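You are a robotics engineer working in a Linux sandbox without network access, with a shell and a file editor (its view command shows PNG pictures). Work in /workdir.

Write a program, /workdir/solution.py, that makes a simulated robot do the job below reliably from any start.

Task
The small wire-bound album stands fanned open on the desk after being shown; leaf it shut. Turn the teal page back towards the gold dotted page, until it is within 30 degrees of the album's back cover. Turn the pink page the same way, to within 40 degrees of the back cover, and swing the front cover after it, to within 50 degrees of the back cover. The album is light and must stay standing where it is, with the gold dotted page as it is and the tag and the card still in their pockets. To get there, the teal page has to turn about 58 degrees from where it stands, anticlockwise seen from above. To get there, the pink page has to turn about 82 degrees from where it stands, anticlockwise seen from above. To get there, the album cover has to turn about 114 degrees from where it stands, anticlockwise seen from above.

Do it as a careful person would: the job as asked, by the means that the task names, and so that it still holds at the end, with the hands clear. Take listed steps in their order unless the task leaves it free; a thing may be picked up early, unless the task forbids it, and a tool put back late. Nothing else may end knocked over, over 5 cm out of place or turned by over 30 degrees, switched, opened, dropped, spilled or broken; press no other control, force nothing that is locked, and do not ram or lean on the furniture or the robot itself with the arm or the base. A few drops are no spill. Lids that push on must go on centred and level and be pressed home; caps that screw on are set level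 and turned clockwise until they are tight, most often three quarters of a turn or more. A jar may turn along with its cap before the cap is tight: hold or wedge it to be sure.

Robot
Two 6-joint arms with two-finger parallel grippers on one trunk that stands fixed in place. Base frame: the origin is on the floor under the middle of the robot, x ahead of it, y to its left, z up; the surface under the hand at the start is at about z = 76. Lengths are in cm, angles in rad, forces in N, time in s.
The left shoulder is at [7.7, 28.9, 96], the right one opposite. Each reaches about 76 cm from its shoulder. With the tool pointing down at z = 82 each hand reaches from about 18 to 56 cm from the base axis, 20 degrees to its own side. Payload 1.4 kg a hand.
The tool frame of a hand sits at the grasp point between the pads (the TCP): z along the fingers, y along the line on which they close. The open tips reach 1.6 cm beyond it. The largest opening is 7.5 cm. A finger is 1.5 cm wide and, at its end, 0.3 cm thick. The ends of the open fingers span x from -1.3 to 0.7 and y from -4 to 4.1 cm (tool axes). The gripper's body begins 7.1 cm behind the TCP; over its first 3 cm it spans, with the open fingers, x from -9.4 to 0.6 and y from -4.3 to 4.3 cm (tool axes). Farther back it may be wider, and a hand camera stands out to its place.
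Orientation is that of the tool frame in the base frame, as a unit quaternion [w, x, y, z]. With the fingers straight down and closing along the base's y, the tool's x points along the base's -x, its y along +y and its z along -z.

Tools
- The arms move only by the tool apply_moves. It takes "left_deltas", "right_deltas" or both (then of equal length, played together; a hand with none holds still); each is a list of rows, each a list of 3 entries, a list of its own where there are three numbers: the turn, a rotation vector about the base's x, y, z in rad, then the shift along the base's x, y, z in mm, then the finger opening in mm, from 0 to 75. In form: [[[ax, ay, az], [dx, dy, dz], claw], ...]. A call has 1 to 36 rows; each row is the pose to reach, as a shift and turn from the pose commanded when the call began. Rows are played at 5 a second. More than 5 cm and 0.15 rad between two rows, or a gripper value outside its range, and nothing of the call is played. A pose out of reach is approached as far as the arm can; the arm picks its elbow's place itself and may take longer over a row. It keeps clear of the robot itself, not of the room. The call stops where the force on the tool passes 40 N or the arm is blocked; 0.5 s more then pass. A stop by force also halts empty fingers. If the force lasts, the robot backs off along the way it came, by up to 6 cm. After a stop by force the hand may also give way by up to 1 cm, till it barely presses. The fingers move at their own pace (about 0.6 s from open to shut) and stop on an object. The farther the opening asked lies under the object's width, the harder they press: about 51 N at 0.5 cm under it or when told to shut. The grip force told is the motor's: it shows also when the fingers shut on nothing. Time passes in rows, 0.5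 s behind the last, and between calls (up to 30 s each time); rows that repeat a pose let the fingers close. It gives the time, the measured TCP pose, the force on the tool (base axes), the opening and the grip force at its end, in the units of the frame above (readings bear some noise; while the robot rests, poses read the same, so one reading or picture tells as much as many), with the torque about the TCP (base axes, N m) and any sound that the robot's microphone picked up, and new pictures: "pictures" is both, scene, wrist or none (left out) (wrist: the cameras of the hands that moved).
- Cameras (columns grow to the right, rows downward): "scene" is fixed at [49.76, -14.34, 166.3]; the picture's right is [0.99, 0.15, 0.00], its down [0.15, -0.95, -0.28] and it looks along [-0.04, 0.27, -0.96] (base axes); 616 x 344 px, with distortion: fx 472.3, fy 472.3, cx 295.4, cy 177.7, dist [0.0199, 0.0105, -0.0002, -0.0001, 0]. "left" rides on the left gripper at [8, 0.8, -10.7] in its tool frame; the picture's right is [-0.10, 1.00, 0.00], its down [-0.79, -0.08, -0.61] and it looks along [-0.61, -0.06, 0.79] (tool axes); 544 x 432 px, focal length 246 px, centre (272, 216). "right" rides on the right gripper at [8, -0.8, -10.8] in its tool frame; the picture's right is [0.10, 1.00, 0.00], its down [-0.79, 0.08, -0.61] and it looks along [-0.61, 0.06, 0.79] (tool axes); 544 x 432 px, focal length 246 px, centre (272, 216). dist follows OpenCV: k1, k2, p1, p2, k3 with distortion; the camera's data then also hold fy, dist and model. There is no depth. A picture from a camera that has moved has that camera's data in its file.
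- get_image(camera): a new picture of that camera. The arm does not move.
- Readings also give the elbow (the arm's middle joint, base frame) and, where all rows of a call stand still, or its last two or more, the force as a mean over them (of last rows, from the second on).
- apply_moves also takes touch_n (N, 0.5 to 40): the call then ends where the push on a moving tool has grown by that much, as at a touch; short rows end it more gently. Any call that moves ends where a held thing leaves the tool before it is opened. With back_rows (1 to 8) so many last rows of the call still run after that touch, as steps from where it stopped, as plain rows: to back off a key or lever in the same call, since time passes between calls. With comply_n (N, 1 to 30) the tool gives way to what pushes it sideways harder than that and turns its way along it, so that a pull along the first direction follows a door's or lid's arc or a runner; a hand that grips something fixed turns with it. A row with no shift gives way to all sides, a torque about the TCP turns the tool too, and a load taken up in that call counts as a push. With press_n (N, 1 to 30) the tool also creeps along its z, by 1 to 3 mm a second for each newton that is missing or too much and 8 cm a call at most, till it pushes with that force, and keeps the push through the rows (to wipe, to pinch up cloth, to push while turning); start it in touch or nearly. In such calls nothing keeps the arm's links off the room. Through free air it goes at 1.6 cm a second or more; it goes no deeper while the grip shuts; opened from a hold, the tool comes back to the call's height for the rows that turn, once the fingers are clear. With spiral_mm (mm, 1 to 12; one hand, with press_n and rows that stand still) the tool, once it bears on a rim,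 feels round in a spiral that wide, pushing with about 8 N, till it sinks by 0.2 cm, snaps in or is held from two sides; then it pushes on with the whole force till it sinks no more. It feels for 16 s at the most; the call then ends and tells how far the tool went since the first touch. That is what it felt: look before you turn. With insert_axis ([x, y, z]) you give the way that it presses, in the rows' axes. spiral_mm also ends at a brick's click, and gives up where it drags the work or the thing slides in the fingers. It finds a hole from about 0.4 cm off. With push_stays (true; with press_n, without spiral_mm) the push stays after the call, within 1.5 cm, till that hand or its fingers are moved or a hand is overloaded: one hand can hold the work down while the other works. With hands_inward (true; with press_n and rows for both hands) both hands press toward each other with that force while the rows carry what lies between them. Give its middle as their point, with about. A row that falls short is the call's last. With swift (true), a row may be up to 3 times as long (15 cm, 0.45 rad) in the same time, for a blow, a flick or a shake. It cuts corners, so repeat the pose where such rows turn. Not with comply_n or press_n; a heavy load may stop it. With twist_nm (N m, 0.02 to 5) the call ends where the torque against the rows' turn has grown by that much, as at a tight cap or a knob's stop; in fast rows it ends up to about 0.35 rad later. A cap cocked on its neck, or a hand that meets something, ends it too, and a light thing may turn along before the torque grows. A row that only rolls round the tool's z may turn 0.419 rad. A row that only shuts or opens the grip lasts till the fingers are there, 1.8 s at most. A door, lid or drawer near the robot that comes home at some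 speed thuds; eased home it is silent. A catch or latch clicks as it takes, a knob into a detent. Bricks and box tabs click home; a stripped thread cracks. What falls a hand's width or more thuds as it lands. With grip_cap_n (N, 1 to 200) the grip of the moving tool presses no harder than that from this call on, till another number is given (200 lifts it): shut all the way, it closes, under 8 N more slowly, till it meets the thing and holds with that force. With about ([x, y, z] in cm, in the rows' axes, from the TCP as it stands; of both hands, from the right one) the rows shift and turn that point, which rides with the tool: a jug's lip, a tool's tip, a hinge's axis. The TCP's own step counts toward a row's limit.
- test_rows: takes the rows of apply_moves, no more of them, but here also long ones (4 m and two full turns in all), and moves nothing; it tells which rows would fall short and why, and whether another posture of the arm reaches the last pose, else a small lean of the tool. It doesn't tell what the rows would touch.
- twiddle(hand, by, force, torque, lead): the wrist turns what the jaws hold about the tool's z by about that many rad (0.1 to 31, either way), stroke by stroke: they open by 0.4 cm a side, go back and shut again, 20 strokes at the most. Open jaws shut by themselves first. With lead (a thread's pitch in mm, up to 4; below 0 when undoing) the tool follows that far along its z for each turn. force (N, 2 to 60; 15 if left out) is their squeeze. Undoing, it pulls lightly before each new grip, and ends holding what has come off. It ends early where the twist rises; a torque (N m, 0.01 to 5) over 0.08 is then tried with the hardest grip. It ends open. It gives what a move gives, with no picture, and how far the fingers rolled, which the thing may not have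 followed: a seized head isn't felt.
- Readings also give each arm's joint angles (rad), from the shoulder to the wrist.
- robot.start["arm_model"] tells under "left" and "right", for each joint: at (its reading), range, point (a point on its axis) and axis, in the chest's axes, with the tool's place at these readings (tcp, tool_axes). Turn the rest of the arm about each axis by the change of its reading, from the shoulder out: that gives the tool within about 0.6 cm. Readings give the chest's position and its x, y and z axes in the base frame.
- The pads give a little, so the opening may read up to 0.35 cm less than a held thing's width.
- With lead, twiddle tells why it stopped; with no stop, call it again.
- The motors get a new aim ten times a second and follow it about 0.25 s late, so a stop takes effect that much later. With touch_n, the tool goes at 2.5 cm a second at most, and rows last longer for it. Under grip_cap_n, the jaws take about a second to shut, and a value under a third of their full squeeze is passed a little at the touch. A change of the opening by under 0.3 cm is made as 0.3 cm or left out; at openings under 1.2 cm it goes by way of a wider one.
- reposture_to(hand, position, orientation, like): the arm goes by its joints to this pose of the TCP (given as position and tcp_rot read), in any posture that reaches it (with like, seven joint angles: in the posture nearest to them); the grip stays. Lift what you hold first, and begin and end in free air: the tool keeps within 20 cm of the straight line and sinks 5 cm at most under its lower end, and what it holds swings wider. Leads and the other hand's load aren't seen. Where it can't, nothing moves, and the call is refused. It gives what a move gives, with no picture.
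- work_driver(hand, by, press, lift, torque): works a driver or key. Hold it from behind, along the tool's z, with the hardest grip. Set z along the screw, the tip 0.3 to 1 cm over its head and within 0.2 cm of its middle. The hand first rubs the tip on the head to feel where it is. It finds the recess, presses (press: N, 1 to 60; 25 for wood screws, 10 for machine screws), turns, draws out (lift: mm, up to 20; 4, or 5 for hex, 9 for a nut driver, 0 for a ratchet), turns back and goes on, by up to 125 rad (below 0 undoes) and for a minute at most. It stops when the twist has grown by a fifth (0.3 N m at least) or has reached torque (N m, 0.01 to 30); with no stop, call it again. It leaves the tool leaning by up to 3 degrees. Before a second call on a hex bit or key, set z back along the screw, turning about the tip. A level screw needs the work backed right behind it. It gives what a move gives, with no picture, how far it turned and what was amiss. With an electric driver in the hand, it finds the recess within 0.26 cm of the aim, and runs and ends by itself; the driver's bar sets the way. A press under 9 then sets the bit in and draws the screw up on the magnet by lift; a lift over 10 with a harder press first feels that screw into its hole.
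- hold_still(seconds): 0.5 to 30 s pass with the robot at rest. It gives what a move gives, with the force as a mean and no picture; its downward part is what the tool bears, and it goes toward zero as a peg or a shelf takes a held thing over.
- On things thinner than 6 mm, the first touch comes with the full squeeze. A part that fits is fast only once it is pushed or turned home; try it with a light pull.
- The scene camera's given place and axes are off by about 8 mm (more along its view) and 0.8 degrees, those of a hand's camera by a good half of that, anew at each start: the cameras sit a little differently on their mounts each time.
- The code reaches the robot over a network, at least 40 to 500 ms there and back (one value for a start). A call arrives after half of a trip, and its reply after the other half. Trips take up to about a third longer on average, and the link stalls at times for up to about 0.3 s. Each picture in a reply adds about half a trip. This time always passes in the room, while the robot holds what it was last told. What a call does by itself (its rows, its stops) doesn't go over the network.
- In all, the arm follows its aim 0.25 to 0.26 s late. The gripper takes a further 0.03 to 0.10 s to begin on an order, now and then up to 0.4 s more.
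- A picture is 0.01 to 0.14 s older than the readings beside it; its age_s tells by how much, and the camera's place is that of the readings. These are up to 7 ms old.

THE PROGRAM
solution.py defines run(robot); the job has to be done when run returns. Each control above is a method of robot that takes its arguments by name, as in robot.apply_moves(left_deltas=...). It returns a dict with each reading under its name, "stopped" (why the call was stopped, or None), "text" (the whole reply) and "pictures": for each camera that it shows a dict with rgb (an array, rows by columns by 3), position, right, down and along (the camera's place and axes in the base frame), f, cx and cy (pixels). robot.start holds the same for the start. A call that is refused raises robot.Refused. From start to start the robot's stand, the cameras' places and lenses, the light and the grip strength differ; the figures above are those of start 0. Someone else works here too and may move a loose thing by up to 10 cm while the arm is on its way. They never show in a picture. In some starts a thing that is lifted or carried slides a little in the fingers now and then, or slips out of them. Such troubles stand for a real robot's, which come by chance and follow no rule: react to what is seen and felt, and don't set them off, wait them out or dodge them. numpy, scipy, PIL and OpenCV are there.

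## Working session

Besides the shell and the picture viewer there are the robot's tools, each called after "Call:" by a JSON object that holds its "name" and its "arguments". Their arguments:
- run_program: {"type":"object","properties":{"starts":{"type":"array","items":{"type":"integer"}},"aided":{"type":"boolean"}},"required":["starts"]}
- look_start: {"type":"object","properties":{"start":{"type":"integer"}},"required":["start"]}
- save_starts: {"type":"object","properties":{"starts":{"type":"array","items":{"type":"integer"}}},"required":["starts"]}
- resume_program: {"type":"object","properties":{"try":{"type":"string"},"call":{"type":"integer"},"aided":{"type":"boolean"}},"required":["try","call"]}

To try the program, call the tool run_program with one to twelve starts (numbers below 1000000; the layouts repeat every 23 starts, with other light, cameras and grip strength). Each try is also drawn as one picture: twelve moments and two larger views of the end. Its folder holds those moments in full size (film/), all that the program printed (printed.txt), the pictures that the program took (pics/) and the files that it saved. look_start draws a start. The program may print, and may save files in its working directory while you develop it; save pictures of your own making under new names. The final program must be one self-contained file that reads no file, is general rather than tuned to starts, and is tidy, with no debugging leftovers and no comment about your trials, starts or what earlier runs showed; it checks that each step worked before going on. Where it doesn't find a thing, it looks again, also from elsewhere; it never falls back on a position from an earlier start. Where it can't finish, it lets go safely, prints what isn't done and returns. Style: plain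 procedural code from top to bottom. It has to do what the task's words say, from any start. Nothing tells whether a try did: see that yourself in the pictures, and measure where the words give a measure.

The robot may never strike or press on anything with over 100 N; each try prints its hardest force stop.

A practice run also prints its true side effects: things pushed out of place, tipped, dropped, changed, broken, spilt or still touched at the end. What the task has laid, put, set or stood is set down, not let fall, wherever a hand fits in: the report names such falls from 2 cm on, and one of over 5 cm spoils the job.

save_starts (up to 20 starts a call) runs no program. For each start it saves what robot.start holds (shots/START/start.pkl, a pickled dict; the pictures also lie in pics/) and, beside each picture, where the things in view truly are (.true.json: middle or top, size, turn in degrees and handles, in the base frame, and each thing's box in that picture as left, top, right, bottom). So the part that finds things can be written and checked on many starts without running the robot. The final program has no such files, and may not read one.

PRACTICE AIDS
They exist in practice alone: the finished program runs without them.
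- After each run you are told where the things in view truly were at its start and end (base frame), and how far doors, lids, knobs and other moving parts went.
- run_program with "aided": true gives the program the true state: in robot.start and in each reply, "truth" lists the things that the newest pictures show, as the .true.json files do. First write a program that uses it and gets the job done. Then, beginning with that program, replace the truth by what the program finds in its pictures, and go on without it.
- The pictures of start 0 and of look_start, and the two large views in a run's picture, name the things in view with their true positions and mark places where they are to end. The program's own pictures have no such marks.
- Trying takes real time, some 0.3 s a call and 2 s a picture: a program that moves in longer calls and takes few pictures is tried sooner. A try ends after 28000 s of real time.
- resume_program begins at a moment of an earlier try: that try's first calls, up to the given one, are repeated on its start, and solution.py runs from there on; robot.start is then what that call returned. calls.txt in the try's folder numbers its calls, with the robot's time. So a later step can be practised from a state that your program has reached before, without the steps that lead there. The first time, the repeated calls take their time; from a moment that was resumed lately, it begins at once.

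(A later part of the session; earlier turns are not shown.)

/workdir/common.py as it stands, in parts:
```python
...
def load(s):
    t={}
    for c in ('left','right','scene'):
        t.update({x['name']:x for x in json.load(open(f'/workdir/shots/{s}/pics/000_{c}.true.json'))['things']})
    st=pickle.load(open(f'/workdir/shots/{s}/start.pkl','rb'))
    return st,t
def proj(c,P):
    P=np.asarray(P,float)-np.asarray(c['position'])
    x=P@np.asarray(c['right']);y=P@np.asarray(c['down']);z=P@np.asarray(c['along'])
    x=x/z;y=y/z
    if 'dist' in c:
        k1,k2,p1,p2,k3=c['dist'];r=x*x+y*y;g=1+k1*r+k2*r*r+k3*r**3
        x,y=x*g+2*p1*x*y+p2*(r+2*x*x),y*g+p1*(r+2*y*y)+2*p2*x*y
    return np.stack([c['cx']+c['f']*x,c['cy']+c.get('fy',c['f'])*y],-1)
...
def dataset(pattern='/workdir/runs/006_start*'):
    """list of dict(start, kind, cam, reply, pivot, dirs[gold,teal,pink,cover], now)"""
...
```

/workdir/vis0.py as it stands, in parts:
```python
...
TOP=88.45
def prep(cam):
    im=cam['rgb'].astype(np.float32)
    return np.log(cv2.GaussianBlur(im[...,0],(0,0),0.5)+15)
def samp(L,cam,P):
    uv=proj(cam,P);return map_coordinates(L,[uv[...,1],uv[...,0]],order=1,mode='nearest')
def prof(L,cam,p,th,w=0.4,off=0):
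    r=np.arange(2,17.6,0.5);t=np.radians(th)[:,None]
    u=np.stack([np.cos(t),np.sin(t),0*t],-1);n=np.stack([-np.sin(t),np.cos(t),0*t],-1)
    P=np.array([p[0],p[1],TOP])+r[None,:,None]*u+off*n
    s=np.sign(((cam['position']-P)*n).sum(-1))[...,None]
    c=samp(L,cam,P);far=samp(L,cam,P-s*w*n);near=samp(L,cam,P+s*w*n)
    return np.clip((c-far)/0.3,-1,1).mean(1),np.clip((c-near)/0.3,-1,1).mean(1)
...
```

View /workdir/pics/p.png

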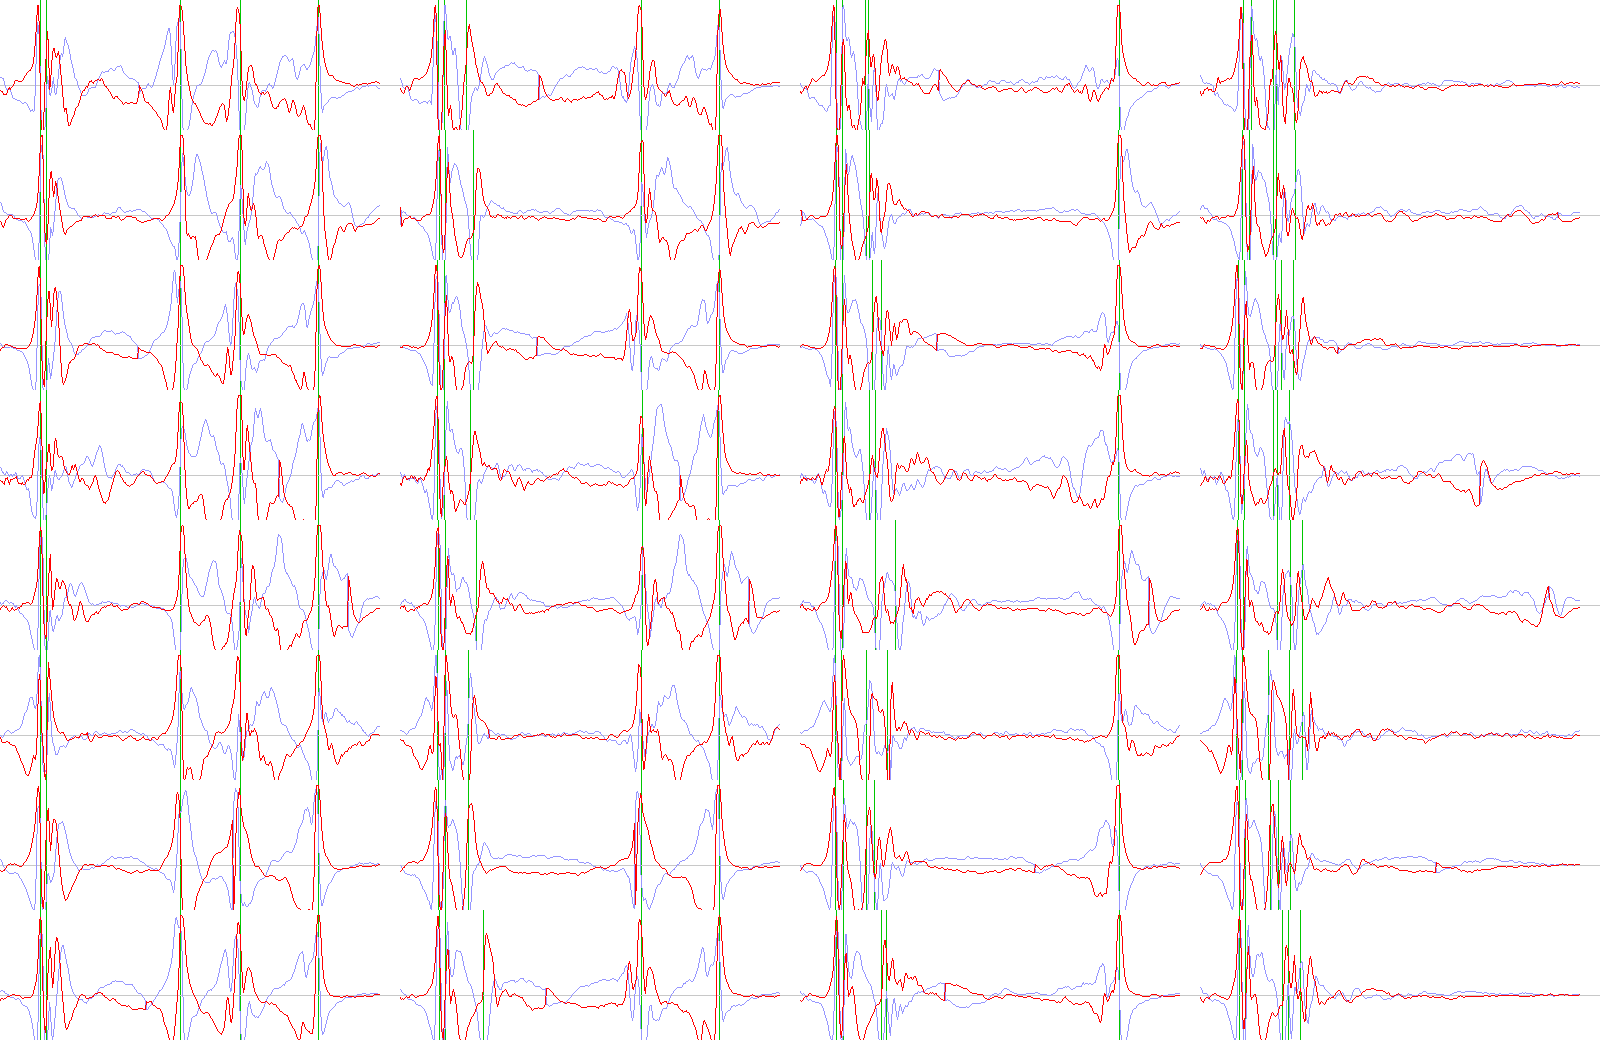

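```bash
cd /workdir; cat > fitoff.py <<'E'
from vis0 import *
D=[d for d in dataset() if d['kind']=='park']
A=dataset()
names=('gold dotted page','teal page','pink page','album cover')
dd={k:[] for k in names}
for d in A:
    t={x['name']:x for x in d['reply']['truth']}
    if 'journal card' not in t or 'teal page' not in t: continue
    back=t['journal card']['yaw']+t['teal page']['now']
    for k in names:
        if k in t:
            v=np.array(t[k]['handles'][0][:2])-t[k]['pivot'][:2];a=np.radians(back-t[k]['now'])
            dd[k].append([v@[np.cos(a),np.sin(a)],v@[-np.sin(a),np.cos(a)],t[k]['handles'][0][2]])
for k in names:print(k,np.round(np.mean(dd[k],0),2),np.round(np.std(dd[k],0),2))
def sc(d,L,c,off,k):
    a,b=prof(L,d['cam'],d['pivot']+c[:2],np.array([d['back']+1.3+c[2]-([0]+d['now'])[k]]),off=off);return a[0]+.5*b[0]
for d in D:d['L']=prep(d['cam'])
off=np.array([.95,.66,.45,.2,-.45]);C={}
for it in range(2):
    for s in sorted({d['start'] for d in D}):
        P=[d for d in D if d['start']==s]
        f=lambda c:-sum(sc(d,d['L'],c,off[k],k) for d in P for k in range(5))
        c0=C.get(s)
        if c0 is None:c0=min(([a,b,0] for a in np.arange(-2,2.1,.4) for b in np.arange(-2,2.1,.4)),key=lambda c:f(np.array(c)))
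        r=minimize(f,c0,method='Nelder-Mead',options=dict(initial_simplex=np.array(c0)+np.r_[np.zeros((1,3)),np.diag([.2,.2,.7])],xatol=.02,fatol=.01));C[s]=r.x
        print(s,np.round(r.x,2),round(-r.fun/len(P),2))
    for k in range(5):
        os=np.arange(-1,1.5,.05);v=[np.mean([sc(d,d['L'],C[d['start']],o,k) for d in D]) for o in os];off[k]=os[np.argmax(v)];print(k,round(off[k],2),round(max(v),2))
pickle.dump(C,open('camoff.pkl','wb'))
E
python3 fitoff.py
```

```text
gold dotted page [18.89  0.6  80.8 ] [0.04 0.12 0.01]
teal page [18.92  0.35 83.6 ] [0.05 0.11 0.01]
pink page [1.89e+01 6.00e-02 8.65e+01] [0.03 0.11 0.02]
album cover [19.5 -0.6 86.5] [0.04 0.12 0.  ]
0 [-0.67 -0.08  0.67] 5.86
3 [-0.14 -0.02 -0.48] 5.89
8 [-1.18  0.35  0.62] 5.96
14 [-0.55  1.18  0.2 ] 5.05
20 [-0.39  0.1  -0.2 ] 5.87
25 [1.19 0.25 0.05] 6.32
33 [1.45 1.1  0.99] 6.02
39 [-1.82  0.29  0.41] 5.79
0 0.95 1.37
1 0.65 1.12
2 0.45 1.23
3 0.2 0.91
4 -0.5 1.25
0 [-0.68 -0.13  0.7 ] 5.91
3 [-0.15 -0.03 -0.42] 5.95
8 [-1.19  0.33  0.7 ] 6.02
14 [-0.56  1.18  0.28] 5.06
20 [-0.4   0.07 -0.12] 5.97
25 [1.18 0.23 0.15] 6.37
33 [1.46 1.05 1.02] 6.02
39 [-1.82  0.25  0.42] 5.86
0 0.95 1.37
1 0.65 1.12
2 0.45 1.23
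3 0.2 0.92
4 -0.55 1.25
```

```bash
cd /workdir; cat > lens.py <<'E'
from vis0 import *
D=[d for d in dataset() if d['kind']=='park'];C=pickle.load(open('camoff.pkl','rb'))
off=[.95,.65,.45,.2,-.55];r=np.arange(-2,23,.5)
np.set_printoptions(linewidth=220,precision=0,suppress=True)
print('r ',(r*10).astype(int)[:12],(r*10).astype(int)[-14:])
for k in range(5):
    E=[]
    for d in D:
        L=prep(d['cam']);cam=d['cam'];c=C[d['start']];t=np.radians(d['back']+1.3+c[2]-([0]+d['now'])[k])
        u=np.array([np.cos(t),np.sin(t),0]);n=np.array([-np.sin(t),np.cos(t),0])
        P=np.r_[d['pivot']+c[:2],TOP]+r[:,None]*u+off[k]*n;s=np.sign((cam['position']-P[0])@n)
        E.append(np.clip((samp(L,cam,P)-samp(L,cam,P-s*.4*n))/.3,-1,1))
    v=(100*np.mean(E,0)).astype(int);print(k,v[:12],v[-14:], v[12:-14].min())
E
python3 lens.py
cat > vis.py <<'E'
import cv2
import numpy as np

BACK, GOLD, TEAL, PINK, COVER = range(5)
TOP_Z = 88.45
LEAF_LENGTH = 17.5
LEAF_OFFSETS = (0.95, 0.65, 0.45, 0.2, -0.55)
GOLD_SPAN = 10.0
SEARCH_MIDDLE = np.array([62.0, 3.0])
SEARCH_HALF = 22.0
MAP_STEP = 0.1
MAP_HALF = SEARCH_HALF + 25.0


def unit(bearing):
    return np.array([np.cos(np.radians(bearing)), np.sin(np.radians(bearing))])


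def top_view(picture):
    ticks = np.arange(-MAP_HALF, MAP_HALF, MAP_STEP)
    x, y = np.meshgrid(SEARCH_MIDDLE[0] + ticks, SEARCH_MIDDLE[1] + ticks)
    rays = np.dstack([x, y, np.full_like(x, TOP_Z)]) - picture["position"]
    depth = np.maximum(rays @ picture["along"], 1.0)
    u, v = rays @ picture["right"] / depth, rays @ picture["down"] / depth
    k1, k2 = picture.get("dist", (0.0, 0.0))[:2]
    radius2 = np.minimum(u * u + v * v, 4.0)
    focal = picture["f"] * (1 + k1 * radius2 + k2 * radius2 ** 2)
    columns, rows = picture["cx"] + focal * u, picture["cy"] + focal * v
    red = cv2.GaussianBlur(picture["rgb"][..., 0].astype(np.float32), (0, 0), 0.5)
    return cv2.remap(np.log(red + 15), columns.astype(np.float32), rows.astype(np.float32),
                     cv2.INTER_LINEAR, borderValue=np.nan)


def edge_scores(view, eye, spines, bearings):
    lengthwise, sideways, flank = 0.5, 0.1, 4
    first, last = 1.5, LEAF_LENGTH
    count = round((last - first) / lengthwise)
    scores = np.empty((len(LEAF_OFFSETS), len(bearings), len(spines)), np.float32)
    for index, bearing in enumerate(bearings):
        along, across = unit(bearing), unit(bearing + 90)
        s, t = spines @ along, spines @ across
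        s0, t0 = s.min(), t.min() - 2.0
        size = (int((t.max() + 2.0 - t0) / sideways), int((s.max() - s0) / lengthwise) + count + 2)
        corner = (s0 + first) * along + t0 * across - (SEARCH_MIDDLE - MAP_HALF)
        warp = np.column_stack([across * sideways, along * lengthwise, corner]) / MAP_STEP
        strip = cv2.warpAffine(view, warp, size, flags=cv2.INTER_LINEAR | cv2.WARP_INVERSE_MAP,
                               borderValue=np.nan)
        rise = np.nan_to_num(np.clip((strip - np.roll(strip, flank, 1)) / 0.3, -1, 1), copy=False)
        fall = -np.roll(rise, -flank, 1)
        facing = t0 + sideways * np.arange(size[0]) < eye @ across
        edge = np.where(facing, 2 * rise + fall, 2 * fall + rise) / 3
        lines = cv2.blur(edge, (1, count), anchor=(0, 0))
        rows = ((s - s0) / lengthwise).astype(np.float32)[None]
        for leaf, offset in enumerate(LEAF_OFFSETS):
            columns = ((t + offset - t0) / sideways).astype(np.float32)[None]
            scores[leaf, index] = cv2.remap(lines, columns, rows, cv2.INTER_LINEAR)[0]
    return scores


def best_fan(picture, view, middle, half, step, turn_step):
    ticks = np.arange(-half, half + step / 2, step)
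    spines = middle + np.dstack(np.meshgrid(ticks, ticks)).reshape(-1, 2)
    bearings = np.arange(-20.0, -280.0, -turn_step)
    scores = edge_scores(view, picture["position"][:2], spines, bearings)
    span = int(GOLD_SPAN / turn_step)
    totals = scores.copy()
    totals[GOLD] += cv2.dilate(totals[BACK], np.ones((span + 1, 1), np.uint8), anchor=(0, span))
    for leaf in (TEAL, PINK, COVER):
        totals[leaf] += np.maximum.accumulate(totals[leaf - 1], axis=0)
    index, spine = np.unravel_index(totals[COVER].argmax(), totals[COVER].shape)
    chosen = [index]
    for leaf in (PINK, TEAL, GOLD, BACK):
        low = max(chosen[0] - span, 0) if leaf == BACK else 0
        chosen.insert(0, low + totals[leaf, low:chosen[0] + 1, spine].argmax())
    return {"spine": spines[spine], "bearings": bearings[chosen],
            "scores": scores[np.arange(5), chosen, spine]}


def find_album(picture):
    view = top_view(picture)
    rough = best_fan(picture, view, SEARCH_MIDDLE, SEARCH_HALF, 0.4, 1.0)
    return best_fan(picture, view, rough["spine"], 1.5, 0.1, 0.5)
E
cat > ev.py <<'E'
import sys,time
from common import *
import vis
np.set_printoptions(linewidth=200,precision=2,suppress=True)
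C=pickle.load(open('camoff.pkl','rb'))
kinds=sys.argv[1].split(',')
t0=time.time();E=[];S=[]
for d in dataset():
    if d['kind'] not in kinds: continue
    a=vis.find_album(d['cam']);c=C[d['start']] if d['name']=='scene' else np.zeros(3)
    ang=a['bearings'][0]-a['bearings'][1:];e=np.r_[a['spine']-d['pivot']-c[:2],ang-d['now']]
    E.append(e);S.append(a['scores'])
    if np.abs(e[:2]).max()>.6 or np.abs(e[2:]).max()>2 or a['scores'].min()<.4:print(d['start'],d['i'],d['name'],d['now'],e,a['scores'])
E=np.array(E);S=np.array(S);print(len(E),'time',(time.time()-t0)/len(E),'\nmed',np.median(E,0),'\nmax',np.abs(E).max(0),'\nscore min',S.min(0),'mean',S.mean(0),'min of mean',S.mean(1).min())
E
python3 ev.py park
```

```text
r  [-20 -15 -10  -5   0   5  10  15  20  25  30  35] [160 165 170 175 180 185 190 195 200 205 210 215 220 225]
0 [-15  -9  -6  -8  36  89  86  88  88  87  90  94] [93 91 96 96 77 26  9 -1 -5 -5 -6 -8 -1  0] 83
1 [-15 -13  -9  48  13  47  34  12   1  -7  -1   4] [99 99 98 93 91 44 15  9 -2 -2  0  0  0  0] 19
2 [-10  -3  -3  36 -68 -11  50  83  93  97  97  97] [86 90 98 97 81 34 13  7  5  1  0  0  0  0] 84
3 [  0   0  20   7 -27  47  78  81  80  81  60  32] [99 99 99 99 99 99 95 47 27 -1  0  0  0  1] 34
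4 [  1 -19  14  23  87  98  98  99  98  96  97  99] [94 96 95 94 95 96 95 94 71 34  8  0  0 -1] 94
0 15 scene [3.4, 14.9, 16.2, 141.5] [  0.28  -0.57  -0.4  -11.9   -1.7    0.5 ] [0.9  0.68 0.73 0.8  0.69]
0 19 scene [3.8, 14.7, 16.0, 67.3] [  0.08   0.13  -0.3  -11.2   -2.5   -1.3 ] [0.9  0.78 0.63 0.79 0.97]
0 22 scene [3.9, 15.1, 16.4, 25.4] [  0.08  -0.07  -0.4  -11.6   -2.4    0.6 ] [0.92 0.71 0.64 0.82 0.69]
3 15 scene [3.1, 15.2, 16.5, 141.1] [  0.15   0.03  -3.1  -12.2   -2.    -0.1 ] [0.67 0.77 0.7  0.85 0.94]
3 19 scene [3.4, 15.1, 16.4, 59.3] [  0.05   0.03  -3.4  -12.1   -1.9   -0.3 ] [0.82 0.71 0.74 0.83 0.85]
8 15 scene [3.5, 18.3, 22.9, 141.6] [ 0.09 -0.23  0.5   0.2  -4.4   0.4 ] [0.94 0.75 0.77 0.78 0.76]
8 19 scene [3.0, 18.2, 22.9, 65.3] [ 0.09 -0.23  0.5   0.3  -4.4   0.7 ] [0.92 0.73 0.84 0.76 0.93]
14 12 scene [3.8, 16.9, 58.1, 141.4] [  0.06  -0.28   0.2    0.6  -40.6    0.6 ] [0.89 0.67 0.6  0.68 0.78]
14 15 scene [3.6, 16.9, 19.9, 141.7] [-0.04  0.02 -0.1  -0.9  -3.9  -0.2 ] [0.84 0.62 0.55 0.64 0.74]
14 19 scene [3.1, 17.0, 19.9, 55.7] [-0.04  0.02 -0.6  -1.5  -4.4  -0.2 ] [0.88 0.55 0.5  0.65 0.71]
14 22 scene [3.2, 17.3, 19.6, 25.5] [-0.04  0.72 -0.7  -2.8  -5.1  -0.5 ] [0.76 0.58 0.5  0.6  0.83]
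20 8 scene [3.6, 19.4, 102.1, 140.7] [ -0.     0.13  -0.1    0.1  -82.6   -0.2 ] [0.9  0.79 0.72 0.69 0.84]
20 12 scene [3.5, 19.8, 42.6, 141.5] [  0.1    0.03   0.    -0.3  -23.1   -1.  ] [0.85 0.82 0.6  0.78 0.85]
33 0 scene [3.2, 70.0, 100.0, 139.3] [-0.26  0.35  0.3  30.    0.    0.2 ] [0.82 0.76 0.75 0.76 0.97]
39 15 scene [3.2, 22.2, 24.8, 141.3] [ 0.02 -0.15 -0.2  -0.2  -2.8   0.2 ] [0.9  0.75 0.8  0.62 0.77]
39 19 scene [2.8, 21.7, 24.7, 60.6] [ 0.12  0.05  0.2  -0.7  -3.7  -0.6 ] [0.88 0.65 0.74 0.76 0.99]
56 time 0.38752318705831257 
med [ 0.02 -0.    0.    0.3  -0.25 -0.15] 
max [ 0.28  0.72  3.4  30.   82.6   1.7 ] 
score min [0.67 0.44 0.5  0.55 0.68] mean [0.88 0.73 0.8  0.72 0.85] min of mean 0.65503395
```

```bash
cd /workdir; python3 - <<'E'
s=open('vis.py').read()
s=s.replace("LEAF_LENGTH = 17.5\n","LEAF_EDGES = ((0.5, 18.0), (8.0, 18.0), (1.5, 18.0), (8.0, 19.0), (0.5, 19.5))\nMIN_GAP = 3.0\n")
s=s.replace("""    first, last = 1.5, LEAF_LENGTH
    count = round((last - first) / lengthwise)
""","")
s=s.replace("int((s.max() - s0) / lengthwise) + count + 2)","int((s.max() + 21.0 - s0) / lengthwise))")
s=s.replace("(s0 + first) * along","s0 * along")
s=s.replace("""        lines = cv2.blur(edge, (1, count), anchor=(0, 0))
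        rows = ((s - s0) / lengthwise).astype(np.float32)[None]
        for leaf, offset in enumerate(LEAF_OFFSETS):
""","""        for leaf, (offset, (first, last)) in enumerate(zip(LEAF_OFFSETS, LEAF_EDGES)):
            lines = cv2.blur(edge, (1, round((last - first) / lengthwise) + 1), anchor=(0, 0))
            rows = ((s + first - s0) / lengthwise).astype(np.float32)[None]
""")
a=s.index("    span = int(GOLD_SPAN");b=s.index('    return {"spine"')
s=s[:a]+"""    gap, span = round(MIN_GAP / turn_step), round(GOLD_SPAN / turn_step)
    totals = scores.copy()
    for leaf in (GOLD, TEAL, PINK, COVER):
        if leaf == GOLD:
            before = cv2.dilate(totals[BACK], np.ones((span + 1, 1), np.uint8), anchor=(0, span))
        else:
            before = np.maximum.accumulate(totals[leaf - 1], axis=0)
        totals[leaf, :gap] = -np.inf
        totals[leaf, gap:] += before[:-gap]
    index, spine = np.unravel_index(totals[COVER].argmax(), totals[COVER].shape)
    chosen = [index]
    for leaf in (PINK, TEAL, GOLD, BACK):
        high = chosen[0] - gap
        low = max(high - span, 0) if leaf == BACK else 0
        chosen.insert(0, low + totals[leaf, low:high + 1, spine].argmax())
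    global DBG
    DBG = scores[:, :, spine], bearings, chosen, totals[COVER].max(0), spines
"""+s[b:]
open('vis.py','w').write(s)
E
cat > ev.py <<'E'
import sys,time
from common import *
import vis
np.set_printoptions(linewidth=200,precision=2,suppress=True)
C=pickle.load(open('camoff.pkl','rb'))
def margin(true_b):
    S,B,ch,_,_=vis.DBG;n=len(B);gap=6;span=20
    i=np.arange(n);df=i[None]-i[:,None]
    T=[np.where((df>=gap)&((df<=gap+span)|(k>1)),0,-9.) for k in range(5)]
    f=[S[0]];b=[np.zeros(n)]
    for k in range(1,5):f.append((f[-1][:,None]+T[k]).max(0)+S[k])
    for k in range(4,0,-1):b.insert(0,(T[k]+(b[0]+S[k])[None]).max(1))
    return np.array([(f[k]+b[k])[np.abs(B-true_b[k])<=5].max()-(f[k]+b[k])[np.abs(B-true_b[k])>5].max() for k in range(5)])
def starts():
    for s in sorted(int(d.split('/')[1]) for d in glob.glob('shots/*')):
        st,t=load(s)
        yield dict(start=s,i=-1,kind='start',name='scene',cam=st['pictures']['scene'],pivot=np.array(t['teal page']['pivot'][:2]),back=-81.3,now=[3.2,70,100,139.3])
if __name__=='__main__':
  kinds=sys.argv[1].split(',')
  t0=time.time();E=[];S=[];M=[]
  for d in (starts() if kinds==['start'] else dataset()):
    if d['kind'] not in kinds: continue
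    a=vis.find_album(d['cam']);c=C.get(d['start'],np.zeros(3)) if d['name']=='scene' and d['kind']!='start' else np.zeros(3)
    ang=a['bearings'][0]-a['bearings'][1:];e=np.r_[a['spine']-d['pivot']-c[:2],ang-d['now']]
    m=margin(d['back']+1.3+c[2]-np.r_[0,d['now']])
    E.append(e);S.append(a['scores']);M.append(m)
    if np.abs(e[:2]).max()>(.6 if d['kind']!='start' else 2) or np.abs(e[2:]).max()>2 or a['scores'].min()<.45 or m.min()<.2:print(d['start'],d['i'],d['name'],d['now'],e,a['scores'],m)
  E=np.array(E);S=np.array(S);print(len(E),'time',(time.time()-t0)/len(E),'\nmed',np.median(E,0),'std',E.std(0),'\nmax',np.abs(E).max(0),'\nscore min',S.min(0),'mean',S.mean(0),'min of mean',S.mean(1).min(),'\nmargin min',np.min(M,0),'mean',np.mean(M,0))
E
python3 ev.py park; python3 ev.py start
```

```text
0 15 scene [3.4, 14.9, 16.2, 141.5] [-0.02 -0.07  0.1  -0.4   1.3   0.5 ] [0.92 0.95 0.7  0.52 0.75] [0.74 0.74 0.68 0.1  0.61]
0 19 scene [3.8, 14.7, 16.0, 67.3] [-0.12 -0.07  0.2  -0.2   1.5   0.2 ] [0.86 0.97 0.74 0.38 0.95] [0.82 0.79 0.5  0.08 0.64]
0 22 scene [3.9, 15.1, 16.4, 25.4] [-0.12  0.43  0.1  -1.6   0.1  -0.4 ] [0.92 0.95 0.36 0.57 0.73] [0.69 0.69 0.33 0.24 0.24]
3 15 scene [3.1, 15.2, 16.5, 141.1] [-0.15  0.33 -0.1  -1.2   0.5  -0.1 ] [0.92 0.92 0.5  0.57 0.91] [0.77 0.96 0.38 0.14 0.45]
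56 time 0.5589679181575775 
med [-0.04  0.03  0.    0.2   0.1  -0.1 ] std [0.08 0.14 0.19 0.56 0.58 0.42] 
max [0.18 0.43 0.6  1.6  1.5  1.3 ] 
score min [0.68 0.54 0.36 0.38 0.72] mean [0.88 0.86 0.81 0.78 0.85] min of mean 0.68569314 
margin min [0.55 0.42 0.33 0.08 0.24] mean [0.83 0.77 0.77 0.63 0.74]
1 -1 scene [3.2, 70, 100, 139.3] [ 2.1  1.   0.3 -0.5 -1.  -0.8] [0.86 0.83 0.93 0.82 0.93] [0.86 0.51 0.68 0.65 0.85]
9 -1 scene [3.2, 70, 100, 139.3] [-2.2 -0.   0.3  0.   0.   0.2] [0.84 0.59 0.86 0.87 0.8 ] [0.5  0.55 0.74 0.72 0.7 ]
18 -1 scene [3.2, 70, 100, 139.3] [-2.5  1.5 -0.2  0.5 -0.5 -0.3] [0.89 0.8  0.87 0.75 0.9 ] [0.8  0.8  0.67 0.64 0.75]
24 -1 scene [3.2, 70, 100, 139.3] [ 2.4 -0.3 -0.2 -0.5  0.   0.2] [0.69 0.74 0.76 0.83 0.75] [0.72 0.72 0.7  0.7  0.63]
40 time 0.6030176043510437 
med [ 0.15  0.1   0.05  0.    0.   -0.3 ] std [1.16 0.72 0.45 0.4  0.58 0.52] 
max [2.5 1.7 1.8 1.  1.  1.3] 
score min [0.5  0.45 0.71 0.69 0.72] mean [0.83 0.76 0.86 0.83 0.88] min of mean 0.6740784 
margin min [0.46 0.38 0.54 0.54 0.63] mean [0.72 0.62 0.72 0.67 0.79]
```

```bash
cd /workdir; python3 ev.py hover; echo; python3 ev.py lookout | cut -c1-150 | tail -46
```

```text
0 17 scene [3.4, 14.9, 16.2, 141.5] [-0.02 -0.07  0.1  -0.4   1.3   0.5 ] [0.92 0.95 0.71 0.52 0.75] [0.76 0.76 0.66 0.11 0.61]
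0 20 scene [3.8, 14.7, 16.0, 67.3] [-0.12 -0.07  0.2  -0.2   1.5   0.2 ] [0.87 0.97 0.74 0.38 0.95] [0.83 0.79 0.46 0.09 0.66]
3 17 scene [3.1, 15.2, 16.5, 141.1] [-0.15  0.33 -0.1  -1.2   0.5  -0.1 ] [0.92 0.92 0.5  0.57 0.93] [0.76 0.94 0.4  0.13 0.45]
48 time 0.5855322827895483 
med [-0.04 -0.    0.    0.2   0.05 -0.05] std [0.08 0.13 0.2  0.51 0.63 0.46] 
max [0.2  0.33 0.6  1.6  1.5  1.3 ] 
score min [0.68 0.54 0.5  0.38 0.64] mean [0.88 0.85 0.82 0.78 0.86] min of mean 0.6691631 
margin min [0.54 0.38 0.4  0.09 0.42] mean [0.83 0.76 0.76 0.6  0.75]

0 1 right [3.2, 70.0, 100.0, 139.3] [  1.1  -0.6  -0.2 -59.  -60.5 -61.8] [0.32 0.25 0.94 0.7  0.6 ] [-0.38 -0.37  0.35  0.35  0.36]
0 2 left [3.2, 70.0, 100.0, 139.3] [  1.7  -2.9   7.8 -56.  -83.  -93.8] [0.06 0.87 0.35 0.17 0.92] [-0.23 -0.25 -0.18 -0.18  0.32]
0 9 right [3.4, 14.4, 101.8, 140.7] [ 1.5 -0.9  8.1 40.6 -3.8 -6.2] [0.02 0.36 0.49 0.67 0.58] [ 0.01 -0.18 -0.45  0.41  0.43]
0 16 right [3.4, 14.9, 16.2, 141.5] [ 1.9 -1.5  8.6 43.1 51.3 -7.5] [0.04 0.38 0.47 0.46 0.58] [-0.06 -0.27 -0.44 -0.74  0.24]
0 23 right [3.9, 15.1, 16.4, 25.4] [ 4.2  0.6  6.6  9.9 29.6 29.6] [0.14 0.25 0.13 0.56 0.57] [-0.13 -0.24 -0.3  -0.75 -1.12]
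3 1 right [3.2, 70.0, 100.0, 139.3] [ -5.1  -2.1   6.3 -45.5 -44.  -45.8] [0.2  0.16 0.99 0.56 0.57] [-0.23 -0.23  0.25  0.25  0.25]
3 2 left [3.2, 70.0, 100.0, 139.3] [  3.   -2.8   7.3 -56.5 -83.5 -94.8] [0.05 0.88 0.35 0.25 0.93] [-0.14 -0.14 -0.14 -0.14  0.47]
3 9 right [3.1, 17.2, 101.4, 140.2] [ -3.2  -2.6   2.4  28.3 -10.4 -16.2] [0.06 0.39 0.5  0.57 0.53] [-0.04 -0.3  -0.52  0.28  0.28]
3 16 left [3.1, 15.2, 16.5, 141.1] [   7.1   -6.1    7.9   -0.7    2.  -102.6] [0.03 0.63 0.13 0.76 0.65] [-0.16 -0.24 -0.59 -1.28  0.37]
3 23 left [3.5, 15.5, 16.8, 26.4] [ -0.   -9.9   3.5  71.  230.2 230.6] [0.54 0.8  0.27 0.58 0.03] [-1.1  -1.1  -0.2  -0.26 -0.37]
8 1 right [3.2, 70.0, 100.0, 139.3] [ -2.7  -2.5   2.8 -32.5 -37.  -63.3] [0.28 0.9  0.71 0.12 0.69] [-0.45 -0.45 -0.45 -0.14  0.1 ]
8 2 left [3.2, 70.0, 100.0, 139.3] [-0.  -0.2  9.8 12.  13.5 13.2] [0.11 0.54 0.25 0.79 0.95] [-0.11  0.17  0.11  0.16  0.53]
8 9 left [3.5, 17.9, 102.0, 140.6] [-1.2  1.4  8.  78.1 38.5 48.9] [0.23 0.52 0.39 0.88 0.58] [ 0.24 -0.22 -0.31 -0.58 -0.59]
8 16 left [3.5, 18.3, 22.9, 141.6] [ -1.1  -2.4   0.5   8.7  50.6 102.9] [0.41 0.73 0.39 0.62 0.5 ] [-0.99 -0.99 -0.48  0.26 -0.47]
8 23 left [3.0, 18.5, 21.5, 27.4] [ -1.6  -2.3   0.5   7.5  59.5 218.6] [0.43 0.68 0.38 0.61 0.47] [-0.86 -0.96 -0.27  0.11 -0.36]
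14 1 right [3.2, 70.0, 100.0, 139.3] [-3.4 -3.2  5.3  0.   2.   1.7] [0.27 0.15 0.83 0.67 0.69] [ 0.11 -0.01  0.25  0.25  0.36]
14 2 left [3.2, 70.0, 100.0, 139.3] [ 1.  -0.1  7.3 11.5 16.5 15.2] [0.05 0.32 0.26 0.77 0.89] [-0.26 -0.11 -0.32  0.22  0.15]
14 9 right [3.6, 16.3, 102.2, 140.5] [-3.7 -3.1 -0.6 -2.3  2.8  3. ] [0.38 0.21 0.53 0.61 0.82] [0.26 0.09 0.09 0.15 0.24]
14 16 right [3.6, 16.9, 19.9, 141.7] [ -3.3  -2.2   0.4 111.1 154.1  41.8] [0.53 0.62 0.81 0.59 0.01] [-0.37 -0.73 -0.37 -0.92 -0.21]
14 23 right [3.2, 17.3, 19.6, 25.5] [ -4.4  -1.4   9.8   2.7   3.9 164.5] [0.31 0.43 0.17 0.7  0.49] [ 0.27 -0.3   0.1   0.05 -0.28]
20 1 right [3.2, 70.0, 100.0, 139.3] [ -1.   -0.7   1.8 -34.  -20.  -13.8] [0.05 0.99 0.77 0.35 0.55] [-0.66 -0.66 -0.72 -0.41 -0.34]
20 2 left [3.2, 70.0, 100.0, 139.3] [-0.  -2.5  1.8  9.5 78.5 61.2] [0.44 0.68 0.24 0.34 0.75] [-0.93 -1.01 -0.19 -0.28  0.42]
20 9 left [3.6, 19.4, 102.1, 140.7] [-3.6  0.7  9.4 40.6 40.4 43.8] [0.05 0.53 0.45 0.62 0.83] [-0.21 -0.18  0.3   0.4   0.24]
20 16 right [3.3, 19.8, 29.6, 141.8] [-0.9 -0.2  7.2 32.7 95.4 31.7] [0.42 0.56 0.36 0.71 0.56] [-0.4  -0.4  -0.4  -0.65 -0.63]
20 23 right [3.0, 19.9, 26.7, 32.6] [ -1.   -1.2   5.   -3.9  26.8 139.9] [0.37 0.79 0.44 0.23 0.54] [-0.37 -0.42 -0.51 -0.57 -0.6 ]
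25 1 right [3.2, 70.0, 100.0, 139.3] [ -3.1  -1.3   5.3 -29.5 -15.5 -11.3] [0.3  0.99 0.71 0.56 0.41] [-0.5  -0.55 -0.5  -0.15 -0.18]
25 2 left [3.2, 70.0, 100.0, 139.3] [  1.   -3.7   3.8 -31.5  79.   61.2] [0.52 0.77 0.11 0.34 0.46] [-1.16 -1.15 -0.06 -0.23  0.08]
25 9 right [3.6, 15.1, 101.8, 140.6] [-2.9 -0.8  9.4 84.9 42.2 48.9] [0.3  0.61 0.48 0.68 0.5 ] [ 0.18 -0.45 -0.45 -0.3  -0.3 ]
25 16 right [3.2, 15.6, 25.9, 141.4] [ -3.2  -0.6   9.8   7.9 118.1  49.6] [0.26 0.7  0.34 0.73 0.57] [ 0.11 -0.41 -0.41 -0.57 -0.59]
25 23 left [3.0, 15.9, 26.3, 32.8] [-4.3 -0.9  1.5 -8.4  1.2 28.2] [0.43 0.74 0.09 0.65 0.31] [-1.45 -1.44 -0.53 -0.47 -0.28]
33 1 right [3.2, 70.0, 100.0, 139.3] [-0.1  1.1 -0.2  3.5  2.   2.2] [0.07 0.43 0.98 0.75 0.81] [-0.07 -0.07  0.33  0.33  0.38]
33 2 left [3.2, 70.0, 100.0, 139.3] [ -0.4   1.5   3.8 -57.5 -58.5 -46.8] [0.35 0.23 0.37 0.9  0.56] [-0.37 -0.37 -0.66 -1.18 -0.6 ]
33 9 left [3.4, 14.9, 101.6, 140.5] [ 0.3  1.2  9.6 98.6 39.9 52. ] [0.21 0.39 0.47 0.88 0.57] [ 0.12 -0.36 -0.41 -0.82 -0.62]
33 16 left [3.7, 15.3, 19.1, 141.8] [  0.9  -3.    4.8  33.7  57.9 105.7] [0.55 0.74 0.34 0.51 0.48] [-1.01 -1.01 -0.09  0.2  -0.45]
33 23 right [3.3, 15.7, 19.6, 25.7] [ -1.5   0.7   2.2  -1.7  18.9 152.3] [0.36 0.64 0.41 0.27 0.6 ] [-0.32 -0.63 -0.14 -0.14 -0.7 ]
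39 1 right [3.2, 70.0, 100.0, 139.3] [-2.9 -1.7  5.8  2.5  3.5  1.7] [0.23 0.14 0.87 0.64 0.73] [0.03 0.03 0.34 0.34 0.44]
39 2 left [3.2, 70.0, 100.0, 139.3] [-0.2  0.1  6.3  9.5 11.  10.7] [0.12 0.39 0.23 0.78 0.91] [-0.06  0.03  0.15  0.2   0.63]
39 9 right [3.3, 22.0, 101.4, 140.2] [-3.2 -1.7 -0.3 -1.5  4.6  3.3] [0.31 0.13 0.54 0.62 0.67] [-0.15 -0.02 -0.33  0.25  0.3 ]
39 16 left [3.2, 22.2, 24.8, 141.3] [ -0.5  -3.2   1.3  23.8  54.7 103.7] [0.45 0.68 0.28 0.41 0.45] [-0.93 -0.9  -0.09  0.18 -0.4 ]
39 23 left [2.9, 21.7, 24.4, 30.3] [ -1.2  -2.7   1.6  18.3  63.1 215.2] [0.43 0.69 0.23 0.37 0.49] [-1.07 -0.97 -0.2  -0.17 -0.2 ]
40 time 0.5583934485912323 
med [-1.   -1.45  5.15  7.7  15.   21.7 ] std [ 2.49  2.09  3.37 40.68 59.49 81.37] 
max [  7.1   9.9   9.8 111.1 230.2 230.6] 
score min [0.02 0.13 0.09 0.12 0.01] mean [0.27 0.55 0.45 0.57 0.6 ] min of mean 0.32893962 
margin min [-1.45 -1.44 -0.72 -1.28 -1.12] mean [-0.35 -0.44 -0.21 -0.16 -0.07]
```

```bash
cd /workdir; cat > lookopt.py <<'E'
from common import *; from kin import *
from scipy.optimize import differential_evolution
np.set_printoptions(precision=2,suppress=True,linewidth=160)
st,t=load(0);M=st['arm_model']
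pts=[]
for p in ([67.8,8],[62.8,-2]):
    for a in (0,40,70,100,139):
        for r in (0,9,18):pts.append([p[0]+r*np.cos(np.radians(-80-a)),p[1]+r*np.sin(np.radians(-80-a)),88.5])
pts=np.array(pts)
def rod(a,t):
    K=np.array([[0,-a[2],a[1]],[a[2],0,-a[0]],[-a[1],a[0],0]]);return np.eye(3)+np.sin(t)*K+(1-np.cos(t))*K@K
def ffk(m,q):
    R=np.eye(3);t=np.zeros(3)
    for i in (0,1,3,4,5,6):
        a=np.array(m['axis'][i]);a=a/np.linalg.norm(a);p=np.array(m['point'][i]);Ri=rod(a,q[i]-m['at'][i]);t=R@(p-Ri@p)+t;R=R@Ri
    return R@np.array(m['tcp'])+t+[0,0,96],R@np.array(m['tool_axes']).T
for side in ('right','left'):
    g=1 if side=='left' else -1;m=M[side]
    def ev(x,verbose=False):
        q=np.r_[x[:2],0,x[2:]];T,A=ffk(m,q)
        c=dict(position=T+A@[8,.8*g,-10.7],right=A@[-.1*g,1,0],down=A@[-.79,-.08*g,-.61],along=A@[-.61,-.06*g,.79],f=246,cx=272,cy=216)
        if ((pts-c['position'])@c['along']).min()<5:return 1e4
        uv=proj(c,pts);u,v=uv.T
        out=np.maximum(0,25-u)+np.maximum(0,u-519)+np.maximum(0,25-v)+np.maximum(0,v-300)
        occ=np.maximum(0,np.minimum(v-165,0.7*(v-165)+10-np.abs(u-275)))
        d=pts-c['position'];dep=np.degrees(np.arctan2(-d[:,2],np.hypot(d[:,0],d[:,1])))
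        depx=np.degrees(np.arctan2(-d[:,2],np.abs(d[:,0])))
        f=-dep.min()-depx.min()+.2*(out+occ).sum()+10*max(0,101-T[2])+10*max(0,T[0]-52)
        if verbose:print(side,'q',q,'T',T,'ZYZ',Rot.from_matrix(A@np.diag([-1.,1,-1])).as_euler('ZYZ',degrees=True),'cam',c['position'],c['along'],'dep',dep.min(),depx.min(),'out',out.sum(),occ.sum())
        return f
    b=[(-.5,1.4),(-1,1.8),(.35,2.9),(-1.4,1.4),(.5,2.64),(-1.9,1.9)]
    for seed in (0,1):
        r=differential_evolution(ev,b,seed=seed,maxiter=150,popsize=20,tol=1e-3,polish=False);ev(r.x,True)
E
time python3 lookopt.py
```

```text
right q [ 0.81  0.43  0.    0.41  1.4   1.83 -1.9 ] T [ 43.47  -2.65 128.18] ZYZ [-152.08   53.35  -59.92] cam [ 41.42 -11.12 138.34] [ 0.14  0.64 -0.76] dep 56.59385175860592 59.37762997731822 out 0.0 0.08740056335659574
right q [ 0.82  0.43  0.    0.41  1.4   1.84 -1.9 ] T [ 43.24  -2.23 128.07] ZYZ [-152.41   53.28  -59.13] cam [ 41.17 -10.6  138.31] [ 0.14  0.63 -0.76] dep 56.88278244206018 59.139992701107765 out 0.047843670635074886 0.2507909763934748
left q [ 0.61  0.45  0.    0.37  1.4   1.66 -1.9 ] T [ 47.78   7.92 127.97] ZYZ [151.68  53.43  67.36] cam [ 45.58  17.15 137.41] [ 0.15 -0.69 -0.7 ] dep 49.2706989793576 62.60713305825446 out 0.0 0.0
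left q [ 0.55  0.46  0.    0.35  1.4   1.6  -1.9 ] T [ 48.98   9.23 127.64] ZYZ [150.5   53.33  70.1 ] cam [ 46.89  18.75 136.82] [ 0.14 -0.72 -0.68] dep 48.38356079564853 63.55082808678442 out 0.0 0.07353101305953658
real	0m9.254s
user	0m9.349s
sys	0m0.068s
```

```bash
cd /workdir; sed -i 's/+10\*max(0,101-T\[2\])/+10*max(0,T[2]-114)+10*max(0,101-T[2])/; s/(-1.4,1.4),(.5,2.64),(-1.9,1.9)/(-1.3,1.3),(.5,2.64),(-1.8,1.8)/; s/(.35,2.9)/(.45,2.9)/; s/for seed in (0,1)/for seed in (0,)/' lookopt.py; python3 lookopt.py
cat > false.py <<'E'
from ev import *
out=[]
for d in list(starts())+[d for d in dataset() if d['kind']=='hover'][::3]:
    cam=dict(d['cam']);im=cam['rgb'].copy()
    p=d['pivot'];P=[[p[0]+23*np.cos(a)*f,p[1]+23*np.sin(a)*f,z] for a in np.radians(np.arange(-72,-232,-5)) for z in(76,90) for f in (1,-.15)]
    m=np.zeros(im.shape[:2],np.uint8);cv2.fillConvexPoly(m,cv2.convexHull(proj(cam,np.array(P)).astype(np.int32)),255)
    cam['rgb']=cv2.inpaint(im,m,3,cv2.INPAINT_TELEA)
    a=vis.find_album(cam);out.append((a['scores'].mean(),a['scores'].min(),d['start'],a['spine'],a['scores']))
for o in sorted(out,key=lambda o:-o[0])[:4]+sorted(out,key=lambda o:-o[1])[:3]:print(o[2:],round(float(o[0]),2))
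E
python3 false.py; python3 ev.py touch | cut -c1-150 | tail -30
```

```text
right q [0.29 0.74 0.   0.47 1.27 1.02 1.32] T [ 52.    -3.61 114.  ] ZYZ [-118.76   47.97   70.99] cam [ 41.91  -5.72 122.53] [ 0.76  0.14 -0.63] dep 49.27448486367269 49.553609503235926 out 0.0 0.0
left q [0.49 0.72 0.   0.47 1.21 1.4  1.68] T [ 52.    -2.39 114.  ] ZYZ [137.99  43.63 -73.62] cam [ 42.02  -4.04 122.77] [ 0.75  0.14 -0.65] dep 49.31972396725886 49.8569724912017 out 0.657255606766455 1.456745933659498
(14, array([82.1, -5.7]), array([0.68, 0.44, 0.24, 0.57, 0.63], dtype=float32)) 0.51
(31, array([ 80.9, -18. ]), array([0.19, 0.61, 0.52, 0.79, 0.44], dtype=float32)) 0.51
(14, array([82.1, -5.7]), array([0.64, 0.44, 0.22, 0.57, 0.63], dtype=float32)) 0.5
(14, array([81.7, -5.6]), array([0.64, 0.48, 0.19, 0.58, 0.62], dtype=float32)) 0.5
(25, array([ 80.1, -17. ]), array([0.43, 0.69, 0.72, 0.34, 0.31], dtype=float32)) 0.5
(25, array([ 80.1, -17. ]), array([0.42, 0.68, 0.72, 0.33, 0.3 ], dtype=float32)) 0.49
(17, array([73.5, -9.4]), array([0.68, 0.58, 0.35, 0.33, 0.3 ], dtype=float32)) 0.45
0 14 scene [3.4, 14.9, 16.2, 141.5] [-0.02  0.03  0.1  -0.4   1.3   0.  ] [0.92 0.98 0.64 0.41 0.77] [0.73 0.76 0.49 0.02 0.46]
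0 18 scene [3.8, 14.7, 16.0, 67.3] [-0.12 -0.17 -0.3  -0.2   1.5   0.2 ] [0.84 0.93 0.72 0.47 0.9 ] [0.79 0.78 0.52 0.16 0.8 ]
0 21 scene [3.9, 15.1, 16.4, 25.4] [-0.12 -0.07  0.1  -0.6   1.1   0.6 ] [0.92 0.91 0.4  0.53 0.83] [0.71 0.71 0.22 0.15 0.15]
3 11 scene [3.3, 17.5, 46.2, 140.8] [-0.05  0.13 -0.3   0.   -1.2  -0.3 ] [0.91 0.85 0.89 0.4  0.88] [0.85 0.88 0.6  0.14 0.66]
3 14 scene [3.1, 15.2, 16.5, 141.1] [-0.15  0.23 -0.1  -0.2  42.5   0.4 ] [0.91 0.9  0.9  0.14 0.91] [ 0.75  0.82  0.29 -0.    0.4 ]
3 21 scene [3.5, 15.5, 16.8, 26.4] [-0.15  0.53 -0.5  -1.   11.2   7.1 ] [0.9  0.96 0.89 0.74 0.3 ] [ 0.94  0.88  0.71 -0.33 -0.33]
14 11 scene [3.8, 16.9, 58.1, 141.4] [-0.04  0.12  0.2   0.6  79.9   0.1 ] [0.84 0.68 0.76 0.32 0.89] [ 0.67  0.64  0.59 -0.15  0.81]
14 14 scene [3.6, 16.9, 19.9, 141.7] [-0.14  0.12 -0.1  -0.4   6.6  -0.2 ] [0.8  0.7  0.52 0.2  0.79] [ 0.73  0.69  0.42 -0.12  0.34]
14 18 scene [3.1, 17.0, 19.9, 55.7] [-0.04 -0.08 -0.1   0.    1.1   0.3 ] [0.87 0.63 0.63 0.61 0.37] [0.67 0.59 0.81 0.47 0.28]
14 21 scene [3.2, 17.3, 19.6, 25.5] [-0.04 -0.08 -0.2   0.2   0.9   1.  ] [0.83 0.66 0.57 0.15 0.51] [0.74 0.61 0.49 0.4  0.4 ]
20 11 scene [3.5, 19.8, 42.6, 141.5] [-0.    0.03  0.    0.2  -0.1   0.  ] [0.88 0.94 0.83 0.27 0.8 ] [0.6  0.61 0.47 0.15 0.39]
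20 14 scene [3.3, 19.8, 29.6, 141.8] [-0.1   0.33 -0.3  -0.3  -1.1  -0.8 ] [0.87 0.94 0.84 0.25 0.85] [0.66 0.77 0.32 0.12 0.38]
48 time 0.5612379958232244 
med [-0.05  0.06  0.    0.1   0.3   0.  ] std [ 0.07  0.15  0.21  0.43 12.85  1.08] 
max [ 0.18  0.53  0.6   1.6  79.9   7.1 ] 
score min [0.8  0.54 0.4  0.14 0.3 ] mean [0.89 0.87 0.81 0.71 0.82] min of mean 0.54593766 
margin min [ 0.49  0.44  0.22 -0.33 -0.33] mean [0.83 0.8  0.74 0.52 0.66]
```

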